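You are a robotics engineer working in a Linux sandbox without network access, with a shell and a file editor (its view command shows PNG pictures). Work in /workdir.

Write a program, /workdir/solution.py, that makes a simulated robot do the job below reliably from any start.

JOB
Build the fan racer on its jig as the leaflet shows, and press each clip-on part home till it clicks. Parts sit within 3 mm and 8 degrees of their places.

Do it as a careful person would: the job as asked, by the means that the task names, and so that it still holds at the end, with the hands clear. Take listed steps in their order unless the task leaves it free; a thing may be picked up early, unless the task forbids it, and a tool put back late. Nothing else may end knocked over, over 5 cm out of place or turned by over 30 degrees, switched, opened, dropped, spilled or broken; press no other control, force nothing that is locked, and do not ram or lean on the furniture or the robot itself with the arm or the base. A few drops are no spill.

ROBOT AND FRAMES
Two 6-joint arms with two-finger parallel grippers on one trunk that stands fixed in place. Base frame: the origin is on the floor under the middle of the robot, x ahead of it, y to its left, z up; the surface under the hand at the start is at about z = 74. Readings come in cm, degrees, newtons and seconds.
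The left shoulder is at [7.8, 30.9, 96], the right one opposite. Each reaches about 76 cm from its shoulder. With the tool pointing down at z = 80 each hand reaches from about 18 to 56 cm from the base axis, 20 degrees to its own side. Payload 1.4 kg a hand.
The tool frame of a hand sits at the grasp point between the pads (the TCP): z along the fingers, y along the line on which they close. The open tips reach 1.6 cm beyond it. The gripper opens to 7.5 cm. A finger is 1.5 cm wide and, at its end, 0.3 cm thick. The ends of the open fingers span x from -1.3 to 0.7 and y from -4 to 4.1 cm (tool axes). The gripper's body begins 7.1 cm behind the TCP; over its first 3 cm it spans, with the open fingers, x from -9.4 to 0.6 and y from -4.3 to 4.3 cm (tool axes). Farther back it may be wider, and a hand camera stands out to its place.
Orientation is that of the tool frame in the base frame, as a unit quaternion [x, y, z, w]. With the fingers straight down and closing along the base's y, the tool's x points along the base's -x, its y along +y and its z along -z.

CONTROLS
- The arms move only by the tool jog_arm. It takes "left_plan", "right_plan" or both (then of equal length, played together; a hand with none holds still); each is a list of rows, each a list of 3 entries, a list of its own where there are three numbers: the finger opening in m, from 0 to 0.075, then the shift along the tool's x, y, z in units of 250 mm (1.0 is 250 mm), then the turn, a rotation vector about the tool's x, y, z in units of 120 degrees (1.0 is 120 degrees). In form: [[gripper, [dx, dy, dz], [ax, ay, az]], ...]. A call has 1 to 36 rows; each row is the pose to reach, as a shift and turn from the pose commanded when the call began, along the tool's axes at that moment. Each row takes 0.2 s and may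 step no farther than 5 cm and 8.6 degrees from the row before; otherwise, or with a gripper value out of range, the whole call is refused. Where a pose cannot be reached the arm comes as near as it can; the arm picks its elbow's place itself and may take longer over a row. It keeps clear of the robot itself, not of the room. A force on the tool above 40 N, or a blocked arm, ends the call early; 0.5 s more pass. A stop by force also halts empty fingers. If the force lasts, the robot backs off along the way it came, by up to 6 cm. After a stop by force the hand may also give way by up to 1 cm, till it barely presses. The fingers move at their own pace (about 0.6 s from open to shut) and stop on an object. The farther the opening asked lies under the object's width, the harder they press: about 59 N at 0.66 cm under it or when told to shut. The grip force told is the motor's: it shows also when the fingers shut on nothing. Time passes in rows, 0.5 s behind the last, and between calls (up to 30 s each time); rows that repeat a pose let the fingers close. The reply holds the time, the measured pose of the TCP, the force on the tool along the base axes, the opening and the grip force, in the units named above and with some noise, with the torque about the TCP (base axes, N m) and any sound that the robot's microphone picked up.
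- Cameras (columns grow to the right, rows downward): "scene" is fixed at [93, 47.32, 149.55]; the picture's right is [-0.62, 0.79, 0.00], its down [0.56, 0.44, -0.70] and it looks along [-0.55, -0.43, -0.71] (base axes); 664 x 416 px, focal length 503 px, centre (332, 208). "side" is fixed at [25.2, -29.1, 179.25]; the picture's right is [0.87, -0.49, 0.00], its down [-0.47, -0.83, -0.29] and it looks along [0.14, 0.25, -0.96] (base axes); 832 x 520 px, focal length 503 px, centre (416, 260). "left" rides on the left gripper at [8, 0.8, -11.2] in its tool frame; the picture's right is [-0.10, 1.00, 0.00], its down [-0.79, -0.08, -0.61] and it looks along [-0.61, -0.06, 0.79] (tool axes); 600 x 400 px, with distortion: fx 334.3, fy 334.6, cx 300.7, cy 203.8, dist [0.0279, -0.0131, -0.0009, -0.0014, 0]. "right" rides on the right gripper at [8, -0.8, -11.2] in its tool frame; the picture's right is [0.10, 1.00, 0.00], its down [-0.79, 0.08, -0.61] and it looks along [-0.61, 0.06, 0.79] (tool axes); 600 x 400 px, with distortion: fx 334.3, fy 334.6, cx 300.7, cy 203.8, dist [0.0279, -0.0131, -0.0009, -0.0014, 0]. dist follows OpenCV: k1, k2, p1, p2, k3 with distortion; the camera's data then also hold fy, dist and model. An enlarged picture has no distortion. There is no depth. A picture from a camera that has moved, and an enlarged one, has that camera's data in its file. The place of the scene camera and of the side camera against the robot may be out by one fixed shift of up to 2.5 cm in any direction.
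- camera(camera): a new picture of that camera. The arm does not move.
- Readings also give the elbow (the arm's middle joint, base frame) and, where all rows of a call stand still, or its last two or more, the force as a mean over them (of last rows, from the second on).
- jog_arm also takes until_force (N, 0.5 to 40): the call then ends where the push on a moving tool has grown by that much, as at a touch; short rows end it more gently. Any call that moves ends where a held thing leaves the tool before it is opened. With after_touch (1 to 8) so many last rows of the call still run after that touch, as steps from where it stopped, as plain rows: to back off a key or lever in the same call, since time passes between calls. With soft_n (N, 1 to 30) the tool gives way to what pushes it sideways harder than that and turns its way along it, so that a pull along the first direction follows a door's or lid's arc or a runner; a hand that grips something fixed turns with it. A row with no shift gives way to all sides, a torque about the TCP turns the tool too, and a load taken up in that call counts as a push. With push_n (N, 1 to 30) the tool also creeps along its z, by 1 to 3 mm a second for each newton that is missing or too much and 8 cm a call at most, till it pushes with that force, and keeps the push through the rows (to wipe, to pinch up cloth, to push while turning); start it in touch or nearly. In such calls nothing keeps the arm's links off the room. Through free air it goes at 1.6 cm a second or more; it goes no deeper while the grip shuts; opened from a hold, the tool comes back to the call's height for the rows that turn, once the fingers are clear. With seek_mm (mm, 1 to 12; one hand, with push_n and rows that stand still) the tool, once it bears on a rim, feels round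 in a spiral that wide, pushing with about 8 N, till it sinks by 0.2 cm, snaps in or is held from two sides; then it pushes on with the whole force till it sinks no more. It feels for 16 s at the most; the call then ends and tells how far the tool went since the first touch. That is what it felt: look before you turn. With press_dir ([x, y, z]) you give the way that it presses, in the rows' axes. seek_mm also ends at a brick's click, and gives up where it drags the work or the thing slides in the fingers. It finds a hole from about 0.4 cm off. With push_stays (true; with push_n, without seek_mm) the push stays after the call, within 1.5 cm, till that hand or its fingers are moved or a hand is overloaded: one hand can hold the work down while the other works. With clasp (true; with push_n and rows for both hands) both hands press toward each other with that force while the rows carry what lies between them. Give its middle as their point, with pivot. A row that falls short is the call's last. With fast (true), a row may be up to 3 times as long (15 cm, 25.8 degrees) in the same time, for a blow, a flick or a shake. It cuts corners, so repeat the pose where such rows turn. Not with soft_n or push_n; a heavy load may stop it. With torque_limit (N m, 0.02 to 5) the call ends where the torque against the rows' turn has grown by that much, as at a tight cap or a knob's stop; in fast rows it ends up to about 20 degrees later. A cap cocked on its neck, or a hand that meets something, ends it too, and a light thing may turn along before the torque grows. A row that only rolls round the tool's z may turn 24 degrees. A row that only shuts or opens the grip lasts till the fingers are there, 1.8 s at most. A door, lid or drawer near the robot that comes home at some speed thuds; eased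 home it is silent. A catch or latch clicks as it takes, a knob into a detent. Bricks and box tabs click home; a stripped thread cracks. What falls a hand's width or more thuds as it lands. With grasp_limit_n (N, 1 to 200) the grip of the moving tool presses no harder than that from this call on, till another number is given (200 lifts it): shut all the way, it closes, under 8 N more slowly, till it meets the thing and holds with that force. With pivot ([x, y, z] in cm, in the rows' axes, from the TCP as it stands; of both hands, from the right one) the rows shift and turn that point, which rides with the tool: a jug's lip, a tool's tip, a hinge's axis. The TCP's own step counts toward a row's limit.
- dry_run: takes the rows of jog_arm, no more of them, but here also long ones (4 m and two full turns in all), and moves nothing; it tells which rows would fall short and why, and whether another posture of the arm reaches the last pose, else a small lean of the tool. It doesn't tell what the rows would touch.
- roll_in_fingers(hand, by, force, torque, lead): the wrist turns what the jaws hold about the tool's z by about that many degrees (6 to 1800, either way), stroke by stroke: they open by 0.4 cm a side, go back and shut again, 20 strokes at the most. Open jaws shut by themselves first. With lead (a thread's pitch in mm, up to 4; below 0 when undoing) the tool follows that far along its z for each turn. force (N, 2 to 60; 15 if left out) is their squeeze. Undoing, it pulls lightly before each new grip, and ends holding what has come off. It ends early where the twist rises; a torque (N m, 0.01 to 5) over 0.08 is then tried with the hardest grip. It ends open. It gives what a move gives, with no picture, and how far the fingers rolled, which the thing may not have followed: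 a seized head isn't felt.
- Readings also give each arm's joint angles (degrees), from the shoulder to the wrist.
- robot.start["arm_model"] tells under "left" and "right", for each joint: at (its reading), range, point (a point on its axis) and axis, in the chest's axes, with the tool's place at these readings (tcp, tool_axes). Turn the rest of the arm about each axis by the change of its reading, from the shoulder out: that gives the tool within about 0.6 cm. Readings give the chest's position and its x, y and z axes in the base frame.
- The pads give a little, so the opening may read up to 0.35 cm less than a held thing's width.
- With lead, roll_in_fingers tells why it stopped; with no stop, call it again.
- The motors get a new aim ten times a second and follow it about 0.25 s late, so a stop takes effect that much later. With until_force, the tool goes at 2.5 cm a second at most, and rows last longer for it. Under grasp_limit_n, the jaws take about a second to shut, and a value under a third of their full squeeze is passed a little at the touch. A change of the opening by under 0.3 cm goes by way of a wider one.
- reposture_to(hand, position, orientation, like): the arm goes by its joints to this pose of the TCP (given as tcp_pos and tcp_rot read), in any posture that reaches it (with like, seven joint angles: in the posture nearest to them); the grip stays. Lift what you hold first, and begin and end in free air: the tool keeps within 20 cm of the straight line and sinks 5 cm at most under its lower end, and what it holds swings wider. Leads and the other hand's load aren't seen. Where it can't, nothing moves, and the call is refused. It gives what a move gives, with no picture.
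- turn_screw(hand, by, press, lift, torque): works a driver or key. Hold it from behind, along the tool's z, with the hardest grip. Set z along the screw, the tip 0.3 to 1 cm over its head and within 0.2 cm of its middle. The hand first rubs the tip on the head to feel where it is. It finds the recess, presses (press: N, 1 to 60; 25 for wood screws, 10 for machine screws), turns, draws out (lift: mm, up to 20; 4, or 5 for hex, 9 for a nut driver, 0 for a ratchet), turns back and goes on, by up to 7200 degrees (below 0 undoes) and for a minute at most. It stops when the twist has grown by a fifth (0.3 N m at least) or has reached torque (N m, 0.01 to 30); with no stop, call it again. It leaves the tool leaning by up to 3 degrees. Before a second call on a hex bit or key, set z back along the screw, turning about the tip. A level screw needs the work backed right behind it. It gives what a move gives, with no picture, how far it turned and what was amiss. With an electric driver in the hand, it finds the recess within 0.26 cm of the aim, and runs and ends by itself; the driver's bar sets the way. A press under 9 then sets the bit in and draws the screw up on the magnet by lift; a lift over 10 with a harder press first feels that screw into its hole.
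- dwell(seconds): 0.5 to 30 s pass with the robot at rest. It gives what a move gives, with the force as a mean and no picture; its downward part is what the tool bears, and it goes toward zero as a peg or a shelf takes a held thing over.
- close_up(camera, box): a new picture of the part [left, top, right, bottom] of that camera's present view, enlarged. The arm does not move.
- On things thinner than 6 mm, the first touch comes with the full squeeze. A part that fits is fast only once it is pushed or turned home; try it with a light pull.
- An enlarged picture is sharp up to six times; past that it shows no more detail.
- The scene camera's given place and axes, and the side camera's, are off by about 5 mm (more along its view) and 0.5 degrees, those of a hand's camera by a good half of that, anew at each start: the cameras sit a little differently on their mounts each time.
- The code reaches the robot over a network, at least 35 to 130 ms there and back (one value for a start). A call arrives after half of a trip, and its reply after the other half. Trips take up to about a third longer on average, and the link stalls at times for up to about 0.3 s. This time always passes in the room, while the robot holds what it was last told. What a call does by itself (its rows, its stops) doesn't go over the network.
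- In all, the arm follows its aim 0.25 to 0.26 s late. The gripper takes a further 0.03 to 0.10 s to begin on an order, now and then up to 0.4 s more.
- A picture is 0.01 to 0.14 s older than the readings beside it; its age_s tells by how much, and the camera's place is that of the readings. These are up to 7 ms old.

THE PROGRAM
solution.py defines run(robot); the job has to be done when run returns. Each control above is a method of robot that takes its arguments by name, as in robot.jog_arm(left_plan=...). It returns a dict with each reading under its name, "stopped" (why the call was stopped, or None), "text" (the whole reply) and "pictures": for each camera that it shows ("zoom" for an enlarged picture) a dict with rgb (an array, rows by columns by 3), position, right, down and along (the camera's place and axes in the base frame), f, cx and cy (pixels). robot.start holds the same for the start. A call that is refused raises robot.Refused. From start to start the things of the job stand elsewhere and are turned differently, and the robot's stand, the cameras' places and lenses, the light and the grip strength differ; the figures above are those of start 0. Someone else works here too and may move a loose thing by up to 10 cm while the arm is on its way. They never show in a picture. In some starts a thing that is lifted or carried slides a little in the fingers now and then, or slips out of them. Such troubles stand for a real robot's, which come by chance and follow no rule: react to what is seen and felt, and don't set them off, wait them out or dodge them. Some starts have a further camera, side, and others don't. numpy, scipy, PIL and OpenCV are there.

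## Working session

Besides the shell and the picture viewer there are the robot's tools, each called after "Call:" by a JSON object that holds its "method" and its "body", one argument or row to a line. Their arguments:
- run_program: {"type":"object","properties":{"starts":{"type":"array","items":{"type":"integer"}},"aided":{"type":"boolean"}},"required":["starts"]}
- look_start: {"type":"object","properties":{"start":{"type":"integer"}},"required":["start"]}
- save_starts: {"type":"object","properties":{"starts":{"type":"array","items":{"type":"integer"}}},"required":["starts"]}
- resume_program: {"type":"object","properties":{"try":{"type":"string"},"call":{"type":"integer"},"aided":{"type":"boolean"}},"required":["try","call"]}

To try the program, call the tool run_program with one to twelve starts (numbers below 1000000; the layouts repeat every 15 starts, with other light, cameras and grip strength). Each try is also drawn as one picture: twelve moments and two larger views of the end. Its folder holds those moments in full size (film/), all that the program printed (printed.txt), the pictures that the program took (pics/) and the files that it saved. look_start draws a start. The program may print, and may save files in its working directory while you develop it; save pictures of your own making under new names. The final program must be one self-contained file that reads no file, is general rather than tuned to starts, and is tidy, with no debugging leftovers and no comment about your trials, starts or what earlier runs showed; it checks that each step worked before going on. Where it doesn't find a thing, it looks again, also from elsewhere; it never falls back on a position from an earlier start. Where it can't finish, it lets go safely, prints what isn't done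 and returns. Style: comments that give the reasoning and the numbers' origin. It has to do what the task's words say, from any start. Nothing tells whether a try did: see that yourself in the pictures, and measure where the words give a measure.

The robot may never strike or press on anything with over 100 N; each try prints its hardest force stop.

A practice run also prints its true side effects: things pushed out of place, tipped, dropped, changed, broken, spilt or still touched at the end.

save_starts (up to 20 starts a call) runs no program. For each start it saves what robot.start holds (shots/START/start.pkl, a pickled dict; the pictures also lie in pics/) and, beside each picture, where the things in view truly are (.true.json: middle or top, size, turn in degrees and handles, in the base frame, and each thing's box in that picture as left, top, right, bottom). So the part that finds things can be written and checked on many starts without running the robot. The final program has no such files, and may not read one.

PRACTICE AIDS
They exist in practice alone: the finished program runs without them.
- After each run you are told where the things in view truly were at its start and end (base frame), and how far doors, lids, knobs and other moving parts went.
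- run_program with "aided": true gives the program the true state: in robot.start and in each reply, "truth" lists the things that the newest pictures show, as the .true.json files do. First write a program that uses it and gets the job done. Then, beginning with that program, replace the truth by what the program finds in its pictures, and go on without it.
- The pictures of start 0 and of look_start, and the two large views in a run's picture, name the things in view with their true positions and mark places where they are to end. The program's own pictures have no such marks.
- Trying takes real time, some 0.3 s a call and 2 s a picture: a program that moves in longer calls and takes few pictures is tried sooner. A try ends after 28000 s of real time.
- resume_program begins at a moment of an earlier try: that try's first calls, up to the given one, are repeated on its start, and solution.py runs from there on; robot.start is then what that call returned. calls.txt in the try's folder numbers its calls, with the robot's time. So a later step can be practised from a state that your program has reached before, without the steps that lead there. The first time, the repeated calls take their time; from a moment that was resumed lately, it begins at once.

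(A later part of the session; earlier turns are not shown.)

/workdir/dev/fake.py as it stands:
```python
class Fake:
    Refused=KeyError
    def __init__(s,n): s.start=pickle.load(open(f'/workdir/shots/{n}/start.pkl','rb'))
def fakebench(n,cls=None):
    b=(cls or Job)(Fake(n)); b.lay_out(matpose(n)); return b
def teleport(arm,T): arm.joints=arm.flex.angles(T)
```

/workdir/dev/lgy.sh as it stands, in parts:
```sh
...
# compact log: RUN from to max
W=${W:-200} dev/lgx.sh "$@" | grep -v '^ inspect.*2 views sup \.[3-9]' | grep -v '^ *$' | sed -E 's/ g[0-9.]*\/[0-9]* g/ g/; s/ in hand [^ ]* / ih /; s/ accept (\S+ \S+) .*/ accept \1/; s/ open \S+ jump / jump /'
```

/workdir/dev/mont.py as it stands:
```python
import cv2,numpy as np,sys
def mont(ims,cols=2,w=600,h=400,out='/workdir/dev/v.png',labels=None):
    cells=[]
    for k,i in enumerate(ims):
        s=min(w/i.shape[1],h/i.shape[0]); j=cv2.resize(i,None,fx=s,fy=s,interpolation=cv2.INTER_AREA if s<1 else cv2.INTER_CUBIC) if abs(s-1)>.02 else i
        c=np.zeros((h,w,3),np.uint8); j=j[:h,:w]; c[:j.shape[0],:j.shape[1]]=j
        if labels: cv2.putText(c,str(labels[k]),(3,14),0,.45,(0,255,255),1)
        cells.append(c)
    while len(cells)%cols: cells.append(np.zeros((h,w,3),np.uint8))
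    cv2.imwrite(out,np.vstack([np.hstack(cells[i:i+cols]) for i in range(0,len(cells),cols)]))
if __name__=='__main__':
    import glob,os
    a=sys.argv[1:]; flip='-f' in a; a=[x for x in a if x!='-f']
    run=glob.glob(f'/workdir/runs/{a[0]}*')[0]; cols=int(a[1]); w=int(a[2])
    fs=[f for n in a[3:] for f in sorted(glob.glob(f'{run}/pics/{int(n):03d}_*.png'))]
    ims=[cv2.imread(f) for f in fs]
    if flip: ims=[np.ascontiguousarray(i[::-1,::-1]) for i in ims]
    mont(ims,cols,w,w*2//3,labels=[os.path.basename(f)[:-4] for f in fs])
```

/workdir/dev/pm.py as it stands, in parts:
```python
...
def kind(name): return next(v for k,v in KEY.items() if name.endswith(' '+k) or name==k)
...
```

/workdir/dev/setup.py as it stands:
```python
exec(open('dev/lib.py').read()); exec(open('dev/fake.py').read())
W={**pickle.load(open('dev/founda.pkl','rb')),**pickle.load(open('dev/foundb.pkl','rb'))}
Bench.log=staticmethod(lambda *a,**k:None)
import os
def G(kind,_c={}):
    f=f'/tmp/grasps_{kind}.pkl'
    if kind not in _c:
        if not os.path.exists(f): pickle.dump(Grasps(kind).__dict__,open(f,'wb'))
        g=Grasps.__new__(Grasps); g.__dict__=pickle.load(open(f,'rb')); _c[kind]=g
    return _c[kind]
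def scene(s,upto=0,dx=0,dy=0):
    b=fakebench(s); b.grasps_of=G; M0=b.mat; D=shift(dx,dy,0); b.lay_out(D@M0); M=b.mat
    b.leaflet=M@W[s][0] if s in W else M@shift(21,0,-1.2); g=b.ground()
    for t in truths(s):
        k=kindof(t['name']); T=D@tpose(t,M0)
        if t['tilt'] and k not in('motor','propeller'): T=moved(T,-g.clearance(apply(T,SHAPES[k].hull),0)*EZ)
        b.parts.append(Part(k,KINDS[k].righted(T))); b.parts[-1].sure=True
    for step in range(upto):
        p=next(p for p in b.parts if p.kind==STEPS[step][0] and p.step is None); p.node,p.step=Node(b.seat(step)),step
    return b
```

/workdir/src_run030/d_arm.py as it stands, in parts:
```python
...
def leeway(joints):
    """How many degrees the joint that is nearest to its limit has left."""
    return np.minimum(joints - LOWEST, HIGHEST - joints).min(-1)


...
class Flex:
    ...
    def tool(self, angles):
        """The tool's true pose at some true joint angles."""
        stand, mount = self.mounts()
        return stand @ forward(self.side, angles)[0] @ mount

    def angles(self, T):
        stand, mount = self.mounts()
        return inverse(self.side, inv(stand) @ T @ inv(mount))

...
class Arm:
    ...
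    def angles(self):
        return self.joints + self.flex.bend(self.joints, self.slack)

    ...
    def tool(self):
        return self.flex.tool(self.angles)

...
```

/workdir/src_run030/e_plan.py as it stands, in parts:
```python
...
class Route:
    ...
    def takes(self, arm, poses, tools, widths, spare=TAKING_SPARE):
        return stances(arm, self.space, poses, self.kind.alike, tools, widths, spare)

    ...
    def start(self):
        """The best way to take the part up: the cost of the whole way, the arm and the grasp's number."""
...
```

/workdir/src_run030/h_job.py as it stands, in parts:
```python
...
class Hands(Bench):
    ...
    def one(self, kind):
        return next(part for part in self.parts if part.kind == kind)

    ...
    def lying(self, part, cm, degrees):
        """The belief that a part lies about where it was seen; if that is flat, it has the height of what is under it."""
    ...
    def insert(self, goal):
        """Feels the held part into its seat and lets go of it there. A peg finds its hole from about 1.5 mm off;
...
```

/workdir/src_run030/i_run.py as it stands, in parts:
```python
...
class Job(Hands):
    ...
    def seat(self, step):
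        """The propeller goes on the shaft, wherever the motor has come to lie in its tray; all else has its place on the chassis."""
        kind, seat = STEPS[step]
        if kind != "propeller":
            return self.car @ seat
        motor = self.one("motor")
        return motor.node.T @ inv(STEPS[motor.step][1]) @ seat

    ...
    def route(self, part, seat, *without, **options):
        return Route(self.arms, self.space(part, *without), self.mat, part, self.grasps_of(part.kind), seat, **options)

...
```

```bash
cd /workdir; sed -n '/^def propeller_model/,/^$/p;/^def mat_model/,/^$/p;/^def motor_model/,/^$/p;/^def pylon_model/,/^$/p' src/b_models.py; for s in 46 47 48 50 51 53 54 58; do echo "== $s"; sed -n '/^STEP 13/,/^STEP 14/p' runs/030_start$s/log.txt | grep -v "^ TRUE" | sed -n '/w 5.50/,$p' | sed -E 's/ in hand [^ ]* / ih /; s/ accept (\S+ \S+) .*/ accept \1/' | cut -c1-330 | head -9; done
```

```text
def mat_model():
    """The mat on the table, with its label and the kit's wooden holders. The origin is the middle of its top."""
    xs, ys = np.outer(MAT_HALF, BOTH)
    pieces = [box(xs, ys, (-0.03, 0), MAT), box(xs, ys, (-1.2, -0.03), BOARD, trust=0),
              box((-15.54, -13.55), (-7.45, 7.45), (-0.02, 0.005), LABEL),
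              box((-19, 62), (-62, 62), (-3, -1.2), WOOD, trust=0),
              lathe([(0, 0.42), (1.0, 0.42)], 2, (0.5, -30.47, 0), BOARD, 10, trust=0),
              *(box((x - 0.22, x + 0.22), (-31.85, -28.75), (0, 0.4), BOARD, trust=0) for x in (8.8, 11.2)),
              *(lathe([(0, 0.25), (0.8, 0.25)], 2, (-9.95, y, 0), BOARD, 8, trust=0) for y in (-27.45, -28.5))]
    return pieces + [box((4.74, 12.3), (y - 0.21, y + 0.21), (0, 0.37), BOARD, trust=0.5) for y in (21.21, 23.73, 29.74, 32.28)]

def pylon_model():
    """The tray's front wall is the lower one, to let the motor's tabs pass."""
    pieces = [slab(1.8, 1.29, 0.25, (0, 1.15), ORANGE, 0.06, facets=2),
              box((-1.17, 1.17), (-0.84, 0.84), (1.05, 2.7), ORANGE, 0.08), box((-2.26, 2.26), (-1.74, 1.74), (2.63, 3.0), ORANGE)]
    for s, height in zip(BOTH, (3.3, 3.72)):
        pieces += [wall(s * 1.43, s, 0.31, (3.0, 4.0), 0, (-2.26, 2.26), ORANGE),
                   wall(s * 1.95, s, 0.31, (3.0, height), 1, (-1.43, 1.43), ORANGE, slope=0.2),
                   box((-1.22, 1.22), (s * 1.74, s * 2.1), (2.9, 3.25), ORANGE, trust=0.3)]
        pieces += [wall(t * 0.93, t, 0.29, (3.25, 4.0), 1, (s * 1.74, s * 2.1), ORANGE, 0.1) for t in BOTH]
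    return pieces

def motor_model():
    """Its origin is the middle of the can; the shaft points along x."""
    r, at = MOTOR_RADIUS, (0, 0, 0)
    return [lathe([(-1.885, r - 0.06), (-1.825, r), (1.825, r), (1.885, r - 0.06)], 0, at, STEEL, 24),
            lathe([(-2.16, 0.49), (2.14, 0.49)], 0, at, STEEL, 12), lathe([(2.14, 0.115), (3.3, 0.115)], 0, at, STEEL, 10),
            *(box((-2.48, -1.885), (-0.17, 0.17), (s * 0.76, s * 0.8), BRASS) for s in BOTH)]

def propeller_model():
    """Its z runs along the hub, from the mouth of the hole to the nose. A station of a blade is its
    radius, its two edges and their heights."""
    stations = ((0.4, 0.5, -0.4, 0.88, 0.2), (1.0, 1.04, -0.77, 0.9, 0.12), (1.6, 1.3, -0.96, 0.89, 0.12),
                (2.2, 1.35, -1.0, 0.87, 0.14), (2.8, 1.16, -0.8, 0.79, 0.2), (3.39, 0.7, -0.23, 0.65, 0.38))
    rims = np.array([[(r, y, z + skin) for y, z in ((a, za), (b, zb)) for skin in (-0.03, 0.03)] for r, a, b, za, zb in stations])
    blades = [Piece(apply(turn(EZ, angle), rims[k:k + 2].reshape(-1, 3)), PINK, smooth=True)
              for angle in (63.3, 183.3, 303.3) for k in range(len(rims) - 1)]
    return [lathe([(0, 0.6), (0.9, 0.56), (1.0, 0.45)], 2, (0, 0, 0), PINK, 14)] + blades

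== 46
 take right cost 8.3 w 5.50/7.5 weak 2.0 tilt 36 [0.65 0.02 0] [0.64 0.02 1] g5.46/21 g5.42/52 off 0.09 sup 0.54 ih 0.03,0.02,-0.22 182
 h0.30 touch clamp left 2.0 at [-0.1 -0.   3. ] z [ 0.6  0.2 -0.8] <pop jog_arm t=1481.0> 0.19,0.15,-0.06 0.09,0.06,-0.27 0.15,0.03,-0.37 holds [1.8 0.  8.4] 185
  in [0. 0.] h0.27 h0.29 (-0.09,-0.22) h0.27 (-0.03,0.25) h0.28 (0.06,0.20) h0.26 (0.08,-0.03) <snap jog_arm t=1538.4> F0:0.07,0.01,0.21 HOME 190
 open +0.60 jump -0.20,0.14,0.20 helper 0.09,0.01,-0.45 [0.3 0.5 7.6] end 0.51 accept 0.12 1.7
 touch pylon right 8.3 at [-1.6 -1.8  4. ] z [ 0.  0. -1.] -0.05,-0.06,0.14 <snap jog_arm t=1570.8> F3:-0.02,-0.03,-0.04 193
STEP 14 fin t=1574 cpu=421
== 47
 take right cost 7.9 w 5.50/7.5 weak 2.0 tilt 40 [0.65 0.02 1] [0.63 0.02 0] g5.48/10 g5.39/58 off 0.15 sup 0.49 ih 0.03,-0.01,-0.04 182
 (noslid 0.40>0.40 0.23 7) h0.40 touch clamp left 2.0 at [0.1 0.  3. ] z [ 0.6  0.2 -0.8] 0.00,-0.04,0.02 -0.06,-0.07,-0.12 -0.10,-0.11,-0.20 holds [ 0.3 -0.5  7.4] 185
  in [0. 0.] (noslid 0.39>0.39 0.24 7) h0.39 (noslid 0.34>0.34 0.24 6) h0.34 (0.02,0.00) F0:0.11,-0.06,0.31 <snap jog_arm t=1523.2> F3:0.07,0.04,0.25 HOME 187
 open +1.06 jump -0.15,-0.23,-0.04 helper -0.08,-0.11,-0.22 [-0.9  0.4  8.2] <pop jog_arm t=1528.1> end 0.56 accept 0.11 0.6
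 touch pylon left 10.1 at [-1.5  1.6  4. ] z [ 0.9 -0.  -0.5] <snap jog_arm t=1546.6> 0.05,0.09,0.01 190
STEP 14 fin t=1559 cpu=398
== 48
 take right cost 7.8 w 5.50/7.5 weak 2.0 tilt 40 [0.60 0.03 0] [0.59 0.03 0] g5.45/14 g5.42/50 off 0.08 sup 0.49 ih 0.08,-0.21,0.06 188
 h0.34 touch clamp left 2.7 at [-0.  0.  3.] z [ 0.6  0.6 -0.5] -0.02,-0.03,-0.01 -0.10,-0.04,-0.22 -0.12,-0.10,-0.39 holds [-0.5 -0.9  6.8] 191
  in [0. 0.] h0.37 h0.37 (0.01,-0.02) F0:0.10,-0.05,0.17 <snap jog_arm t=1540.9> F3:0.05,0.05,0.06 HOME 193
 open +1.04 jump -0.02,0.02,0.02 helper -0.12,-0.08,-0.39 [-0.9  0.5  8.1] end 0.53 accept 0.06 0.9
STEP 14 fin t=1549 cpu=453
== 50
 take right cost 7.9 w 5.50/7.5 weak 2.0 tilt 44 [0.61 0.01 0] [0.60 0.02 1] g5.46/14 g5.41/56 off 0.26 sup 0.51 ih 0.08,-0.28,0.01 228
 h0.44 touch clamp left 2.2 at [-0.1  0.   3. ] z [ 0.6  0.3 -0.8] 0.00,0.08,0.01 -0.06,0.04,-0.18 -0.09,0.06,-0.31 holds [ 0.2 -0.5  7.1] 231
  in [0. 0.] h0.46 h0.46 (-0.09,-0.00) h0.47 (-0.05,0.07) F0:0.23,-0.00,0.18 <snap, pop jog_arm t=1824.9> F3:0.18,0.13,0.05 HOME 234
 open +1.04 jump 0.01,0.02,0.02 helper -0.10,0.05,-0.32 [ 0.1 -0.8  8.2] end 0.59 accept 0.05 0.9
 touch pylon left 8.1 at [-1.5  1.6  4. ] z [ 0.8  0.4 -0.5] -0.07,0.08,0.02 <snap jog_arm t=1849.4> F3:0.01,-0.06,-0.18 237
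STEP 14 fin t=1852 cpu=457
== 51
 take right cost 7.6 w 5.50/7.5 weak 2.0 tilt 36 [0.67 0.02 0] [0.66 0.02 1] g5.47/12 g5.41/55 off 0.07 sup 0.55 ih 0.03,0.09,-0.04 201
 h0.35 touch clamp left 2.3 at [-0.1  0.   3. ] z [ 0.6  0.3 -0.8] -0.06,-0.11,-0.13 -0.11,-0.16,-0.28 -0.16,-0.21,-0.44 holds [-0.3  1.   7.7] 204
  in [0. 0.] h0.33 h0.26 (0.01,0.04) F0:-0.03,0.13,0.78 <pop jog_arm t=1638.5> F3:0.09,0.17,0.82 F5:0.06,0.10,0.76 miss 206
  in [ 0.   -0.05] h0.31 h0.32 (0.09,0.10) h0.31 (-0.04,0.01) F0:0.02,0.11,0.70 F3:0.05,0.13,0.75 F5:0.08,0.19,0.71 miss 209
  in [ 0.1 -0.1] h0.30 h0.30 (-0.17,0.11) h0.29 (0.00,0.12) h0.30 (-0.04,-0.04) F0:0.13,0.02,0.80 F3:0.23,0.13,0.87 F5:0.26,0.14,0.84 miss 213
  in [-0.2  -0.05] h0.32 h0.30 (0.07,0.11) h0.31 (-0.07,-0.01) <snap jog_arm t=1714.2> F0:-0.19,0.04,0.09 HOME 216
 open +1.04 jump 0.03,0.04,0.04 helper -0.11,-0.18,-0.44 [-1.1  0.8  8.3] end 0.58 accept 0.18 1.3
 touch pylon left 7.4 at [-1.8  1.7  4. ] z [ 0.6  0.6 -0.5] <snap jog_arm t=1742.0> 0.08,0.06,0.21 219
STEP 14 fin t=1746 cpu=425
== 53
 take right cost 8.3 w 5.50/7.5 weak 2.0 tilt 44 [0.65 0.01 0] [0.60 0.02 0] g5.46/11 g5.4/53 off 0.33 sup 0.55 ih 0.08,-0.36,-0.04 171
 h0.39 touch clamp left 2.1 at [0.1 0.  3. ] z [ 0.6  0.2 -0.8] 0.04,-0.06,-0.04 <pop jog_arm t=1367.1> 0.00,-0.10,-0.15 -0.03,-0.11,-0.31 holds [-1.5  1.9  9.1] 174
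  in [0. 0.] h0.40 h0.39 (0.14,0.04) h0.40 (0.12,-0.03) h0.39 (0.03,0.06) F0:-0.03,-0.03,0.29 F3:-0.02,0.06,0.29 <snap jog_arm t=1394.0> F5:-0.02,0.10,0.25 HOME 178
 open +0.21 jump 0.01,-0.01,-0.02 helper -0.05,-0.17,-0.30 [ 0.8 -0.3  7.9] end 0.55 accept 0.13 4.0
 touch pylon left 10.0 at [-1.5  1.6  4. ] z [ 0.8  0.4 -0.5] <snap jog_arm t=1421.6> 0.02,0.04,-0.04 181
STEP 14 fin t=1429 cpu=420
== 54
 take right cost 7.7 w 5.50/7.5 weak 2.0 tilt 36 [0.66 0.01 0] [0.65 0.01 0] g5.46/12 g5.4/54 off 0.12 sup 0.57 ih 0.01,0.07,0.04 208
 h0.42 touch clamp left 2.1 at [0.1 0.  3. ] z [ 0.6  0.2 -0.8] -0.04,-0.05,0.05 -0.09,-0.09,-0.13 -0.11,-0.14,-0.22 holds [ 1.  -0.8  7.9] 211
  in [0. 0.] h0.38 h0.38 (-0.02,0.07) F0:-0.08,0.14,0.61 <snap jog_arm t=1703.0> F3:0.05,0.05,0.11 HOME 213
 open +0.60 jump -0.01,-0.01,-0.00 helper -0.12,-0.12,-0.24 [-0.5 -1.2  9.8] <pop jog_arm t=1708.2> end 0.55 accept 0.03 1.4
 touch pylon left 8.1 at [-1.5  1.6  4. ] z [ 0.8  0.4 -0.5] <snap jog_arm t=1729.4> -0.02,0.05,0.15 216
STEP 14 fin t=1732 cpu=413
== 58
 take right cost 7.1 w 5.50/7.5 weak 2.0 tilt 40   (astray 0.93) [ 14.  65.  59.  73. -32. -39.] [-0.2  0.5  0.2  1.4 -0.2 -0.2]
 [0.63 0.03 1] [0.60 0.02 0] g5.53/7 g5.42/56 off 0.21 sup 0.54 ih -0.02,0.25,-0.27 190
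 h0.30 touch clamp left 2.1 at [0.1 0.  3. ] z [ 0.6  0.2 -0.8] -0.01,0.04,-0.05 -0.07,-0.01,-0.16 <pop jog_arm t=1517.5> -0.17,-0.03,-0.35 holds [-2.6  2.7  9.5] 193
  in [0. 0.] h0.30 h0.35 (-0.05,0.02) F0:0.04,0.08,0.61 <snap jog_arm t=1528.8> F3:0.23,-0.06,0.13 HOME 195
 open +0.98 jump 0.05,-0.01,-0.01 helper -0.17,-0.05,-0.36 [ 0.  -0.7  8.4] end 0.55 accept 0.15 2.3
 touch pylon right 10.3 at [-1.2 -1.8  4. ] z [ 0.  0. -1.] <snap jog_arm t=1553.8> 0.01,-0.18,-0.06 198
STEP 14 fin t=1556 cpu=416
```

```bash
cd /workdir; python3 - <<'EOF'
import cv2,sys
sys.path.insert(0,'dev')
from mont import mont
ims=[cv2.imread(f'runs/{r}/w{n}.jpg') for r,n in (('030_start56','198_1'),('030_start56','199_1'),('030_start55','227_1'),('030_start55','228_1'),('030_start49','205_1'),('030_start49','216_1'),('030_start49','223_1'),('030_start49','224_1'),('030_start55','225_0'))]
mont(ims,3,600,400)
EOF
```

```text
(no output)
```

View /workdir/dev/v.png

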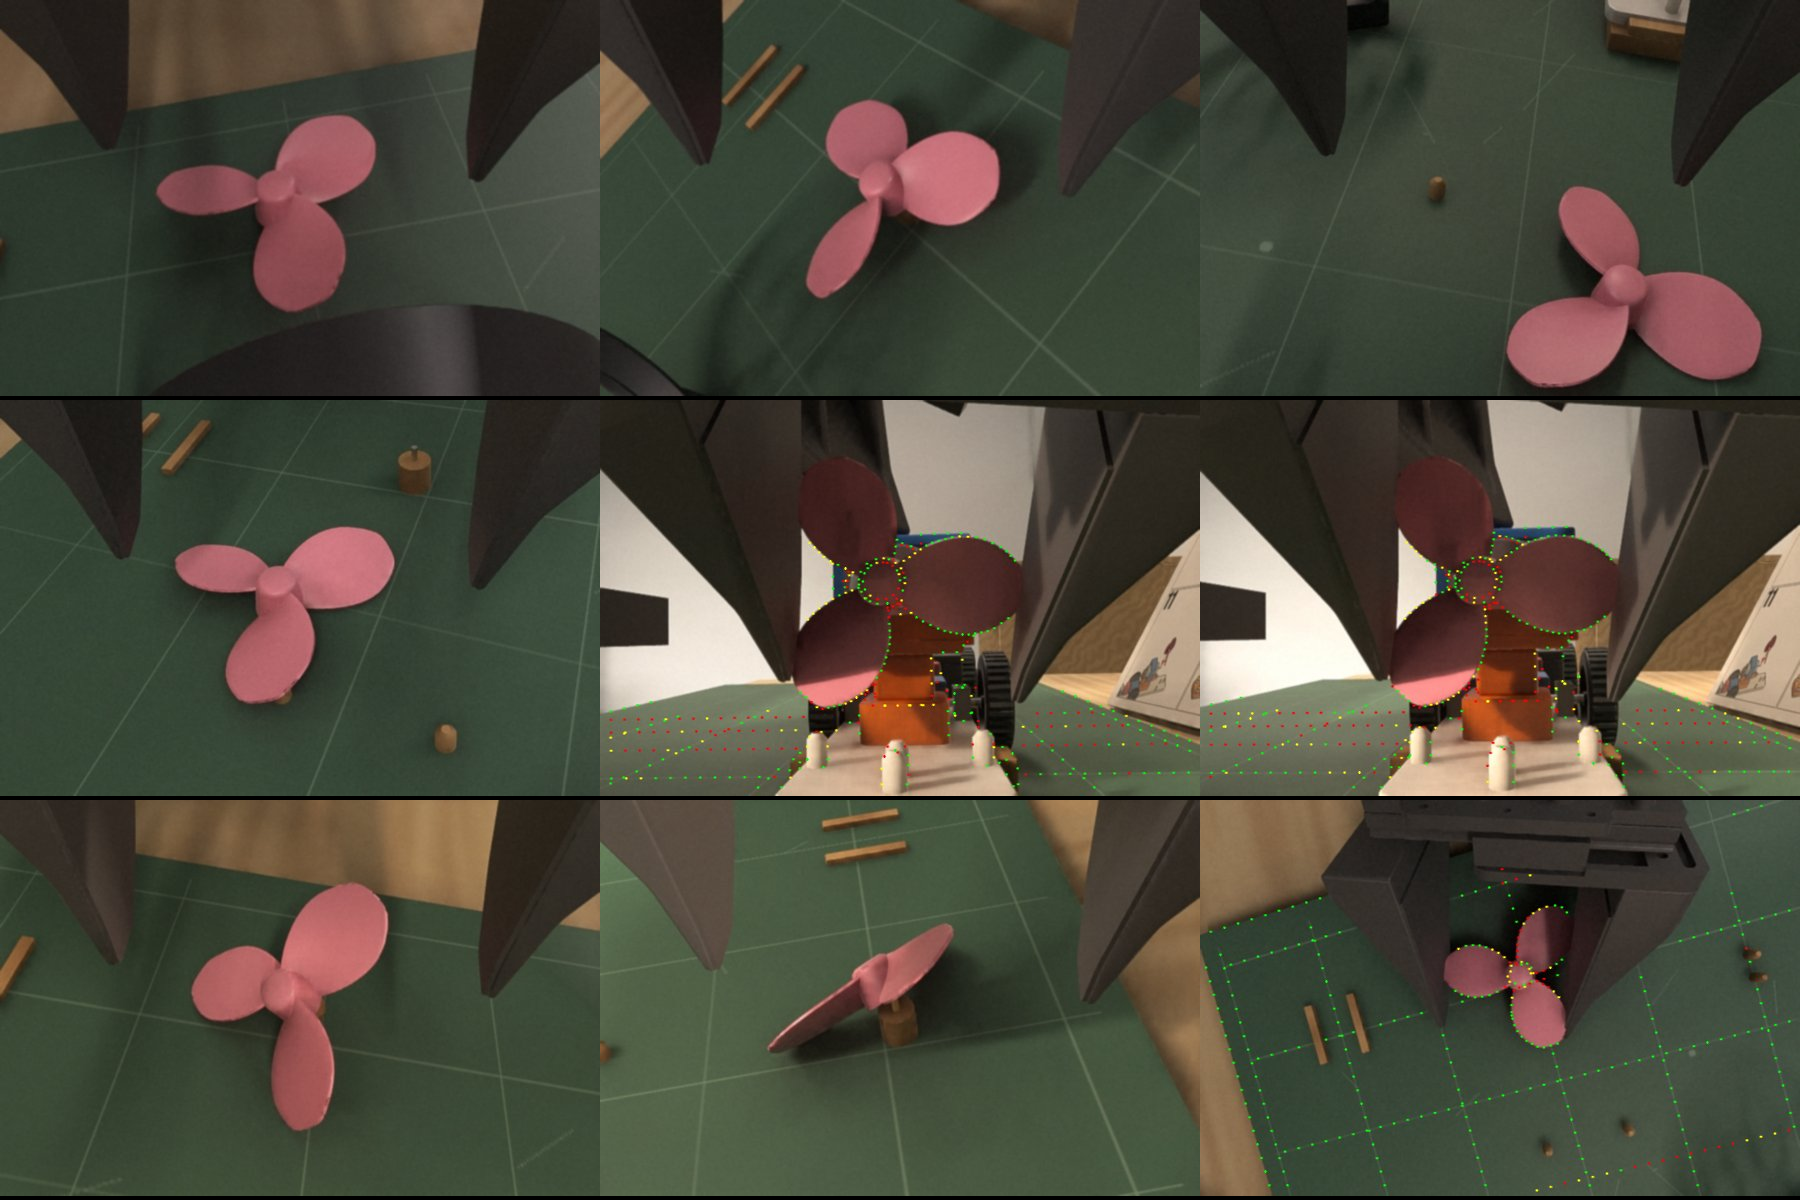

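```bash
cd /workdir; grep -B1 -A4 "held thing left the tool; the commanded pose is now the t\|now th t=1669" runs/030_*/log.txt | sed -E 's/runs.030_start//; s/ in hand [^ ]* / ih /; s/TROUBLE the arm was stopped.*measured one/TR/' | cut -c1-230; for r in 029_start41 030_start56 030_start46; do grep "^STEP" runs/$r/log.txt | sed -E 's/STEP ([0-9]+) [a-z]+ t=([0-9]+) cpu=/\1:\2\//' | tr '\n' ' '; echo; done; cat > dev/t57.py <<'EOF'
exec(open('dev/setup.py').read())
for s in (11,3,4,10):
    b=scene(s,13); p=b.one('propeller'); b.parts=[q for q in b.parts if q.kind!='guard']
    r=b.route(p,b.seat(13)); print(s,r.start[0],r.start[1].side)
    for a in b.arms: print('  ',a.side,r.taking[a].round(1),r.seating[a].round(1))
    a=b.arms[1]; 
    for n in range(6):
        c,al=r.takes(a,r.lying[None],r.grasps.tool[[n]],5.5)
        print('    ',n,[a.flex.angles(r.lying@A@r.grasps.tool[n]).round().tolist() for A in r.kind.alike if leeway(a.flex.angles(r.lying@A@r.grasps.tool[n]))>-8])
EOF
python3 dev/t57.py
```

```text
46/log.txt- take right cost 5.8 w 1.18/3.5 weak 1.4 tilt 24 [0.71 0.04 0] [0.64 0.05 0] g1.18/12 g1.12/52 off 0.10 sup 0.65 ih -0.02,0.28,-0.02 205
46/log.txt: <STOP stopped in row 14 (right hand): the held thing left the tool; the commanded pose is now th t=1669.2> TR 205
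46/log.txt- inspect guard 3 views sup 0.49 margin 0.20 at [ -1.2 -12.7   3.9] tilt 90 208
46/log.txt- take right cost 14.0 w 1.18/3.5 weak 1.3 tilt 48   (astray 0.70) [ 25.   4. 136.  -3. -18.  18.] [-0.   0.4 -1.1 -0.2 -0.2 -0. ]
46/log.txt- [0.66 0.20 0] [0.71 0.17 0] g1.18/10 g1.12/52 off 0.09 sup 0.70 ih -0.00,0.09,-0.13 211
46/log.txt- h0.69 open +1.21 jump -0.16,-0.06,0.11 set down at [-6. -8.  0.] tilt 0 sup 0.62 0.1,0.1,-1.2° 0.14,-0.02,0.01 213
--
50/log.txt- take left cost 6.8 w 2.64/4.9 weak 2.2 tilt 6 [0.69 0.05 1] [0.63 0.05 1] g2.55/14 g2.48/54 off 0.06 sup 0.54 ih 0.08,-0.00,-0.08 97
50/log.txt: <STOP stopped in row 26 (left hand): the held thing left the tool; the commanded pose is now the t=889.9> TR 97
50/log.txt- inspect battery 3 views sup 0.47 margin 0.24 at [3.6 4.7 2.9] tilt 17 100
50/log.txt- take left cost 21.0 w 4.87/7.1 weak 5.9 tilt 23 [0.55 0.07 0] [0.61 0.07 1] g4.81/8 g4.74/54 off 0.15 sup 0.69 ih 0.01,-0.00,0.14 103
50/log.txt- h0.65 open +1.21 jump -0.04,-0.12,0.04 set down at [-4. 18.  0.] tilt 0 sup 0.65 -0.0,-0.6,-0.1° -0.06,-0.01,-0.02 105
50/log.txt- take left cost 5.6 w 2.64/4.9 weak 1.9 tilt 24 [0.80 0.03 1] [0.81 0.03 1] g2.57/12 g2.48/52 off 0.03 sup 0.67 ih 0.09,-0.02,0.01 108
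0:110/11 1:181/18 2:307/29 3:366/36 4:456/41 5:573/53 6:667/65 7:722/72 8:769/81 9:835/95 10:893/101 11:960/111 12:1072/122 13:1134/129 14:1255/146 15:1387/161 
0:124/13 1:186/19 2:259/25 3:403/53 4:552/115 5:828/348 6:933/356 7:1021/364 8:1076/370 9:1149/377 10:1206/382 11:1327/394 12:1435/405 13:1557/414 
0:128/13 1:224/28 2:287/31 3:449/58 4:573/120 5:842/339 6:901/344 7:969/351 8:1023/355 9:1089/364 10:1145/368 11:1216/382 12:1289/389 13:1366/398 14:1574/421 15:1638/426 
11 11.184765256231238 right
   left [inf inf inf inf inf inf inf inf] [inf inf inf inf inf inf inf inf]
   right [11.7  6.9  inf  inf  inf  inf  inf  inf] [ 5.1  4.3  3.9 19.5 11.2 11.5 11.5  9.5]
     0 [[-25.0, 76.0, 44.0, 63.0, 36.0, 84.0]]
     1 [[-26.0, 78.0, 42.0, 65.0, 40.0, 82.0]]
     2 [[-27.0, 81.0, 38.0, 68.0, 44.0, 80.0]]
     3 [[0.0, 85.0, 25.0, 86.0, -32.0, -61.0]]
     4 [[1.0, 86.0, 25.0, 88.0, -36.0, -59.0]]
     5 [[2.0, 87.0, 25.0, 90.0, -39.0, -56.0]]
3 7.986402271143131 right
   left [inf inf inf inf inf inf inf inf] [inf inf inf inf inf inf inf inf]
   right [9.8 3.9 4.1 inf inf inf inf inf] [ 5.1  4.3  3.9 10.1  8.3  8.8  9.5  9.4]
     0 [[-14.0, 64.0, 70.0, 42.0, 36.0, 97.0]]
     1 [[-15.0, 64.0, 71.0, 41.0, 40.0, 96.0]]
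     2 [[-16.0, 65.0, 71.0, 40.0, 44.0, 95.0]]
     3 [[10.0, 85.0, 25.0, 92.0, -29.0, -50.0]]
     4 []
     5 []
4 7.54951675218881 right
   left [inf inf inf inf inf inf inf inf] [inf inf inf inf inf inf inf inf]
   right [9.6 3.7 3.9 2.9 3.2 4.9 7.5 7.7] [5.  4.2 3.8 5.2 4.3 4.  8.2 8.1]
     0 [[-31.0, 56.0, 87.0, 45.0, 35.0, 77.0]]
     1 [[-32.0, 58.0, 85.0, 47.0, 39.0, 75.0]]
     2 [[-33.0, 60.0, 83.0, 50.0, 43.0, 72.0]]
     3 [[0.0, 63.0, 70.0, 63.0, -32.0, -61.0]]
     4 [[1.0, 66.0, 67.0, 67.0, -36.0, -59.0]]
     5 [[2.0, 69.0, 63.0, 71.0, -39.0, -56.0]]
10 inf left
   left [inf inf inf inf inf inf inf inf] [inf inf inf inf inf inf inf inf]
   right [inf inf inf inf inf inf inf inf] [5.  4.2 3.8 5.8 5.2 5.5 8.7 8.7]
     0 [[20.0, 46.0, 107.0, 12.0, -33.0, -115.0], [-9.0, 52.0, 95.0, 25.0, 35.0, 103.0]]
     1 [[21.0, 47.0, 108.0, 9.0, -37.0, -114.0], [-10.0, 52.0, 96.0, 24.0, 39.0, 102.0]]
     2 [[22.0, 48.0, 109.0, 6.0, -41.0, -114.0], [-11.0, 53.0, 96.0, 22.0, 43.0, 102.0]]
     3 []
     4 []
     5 []
```

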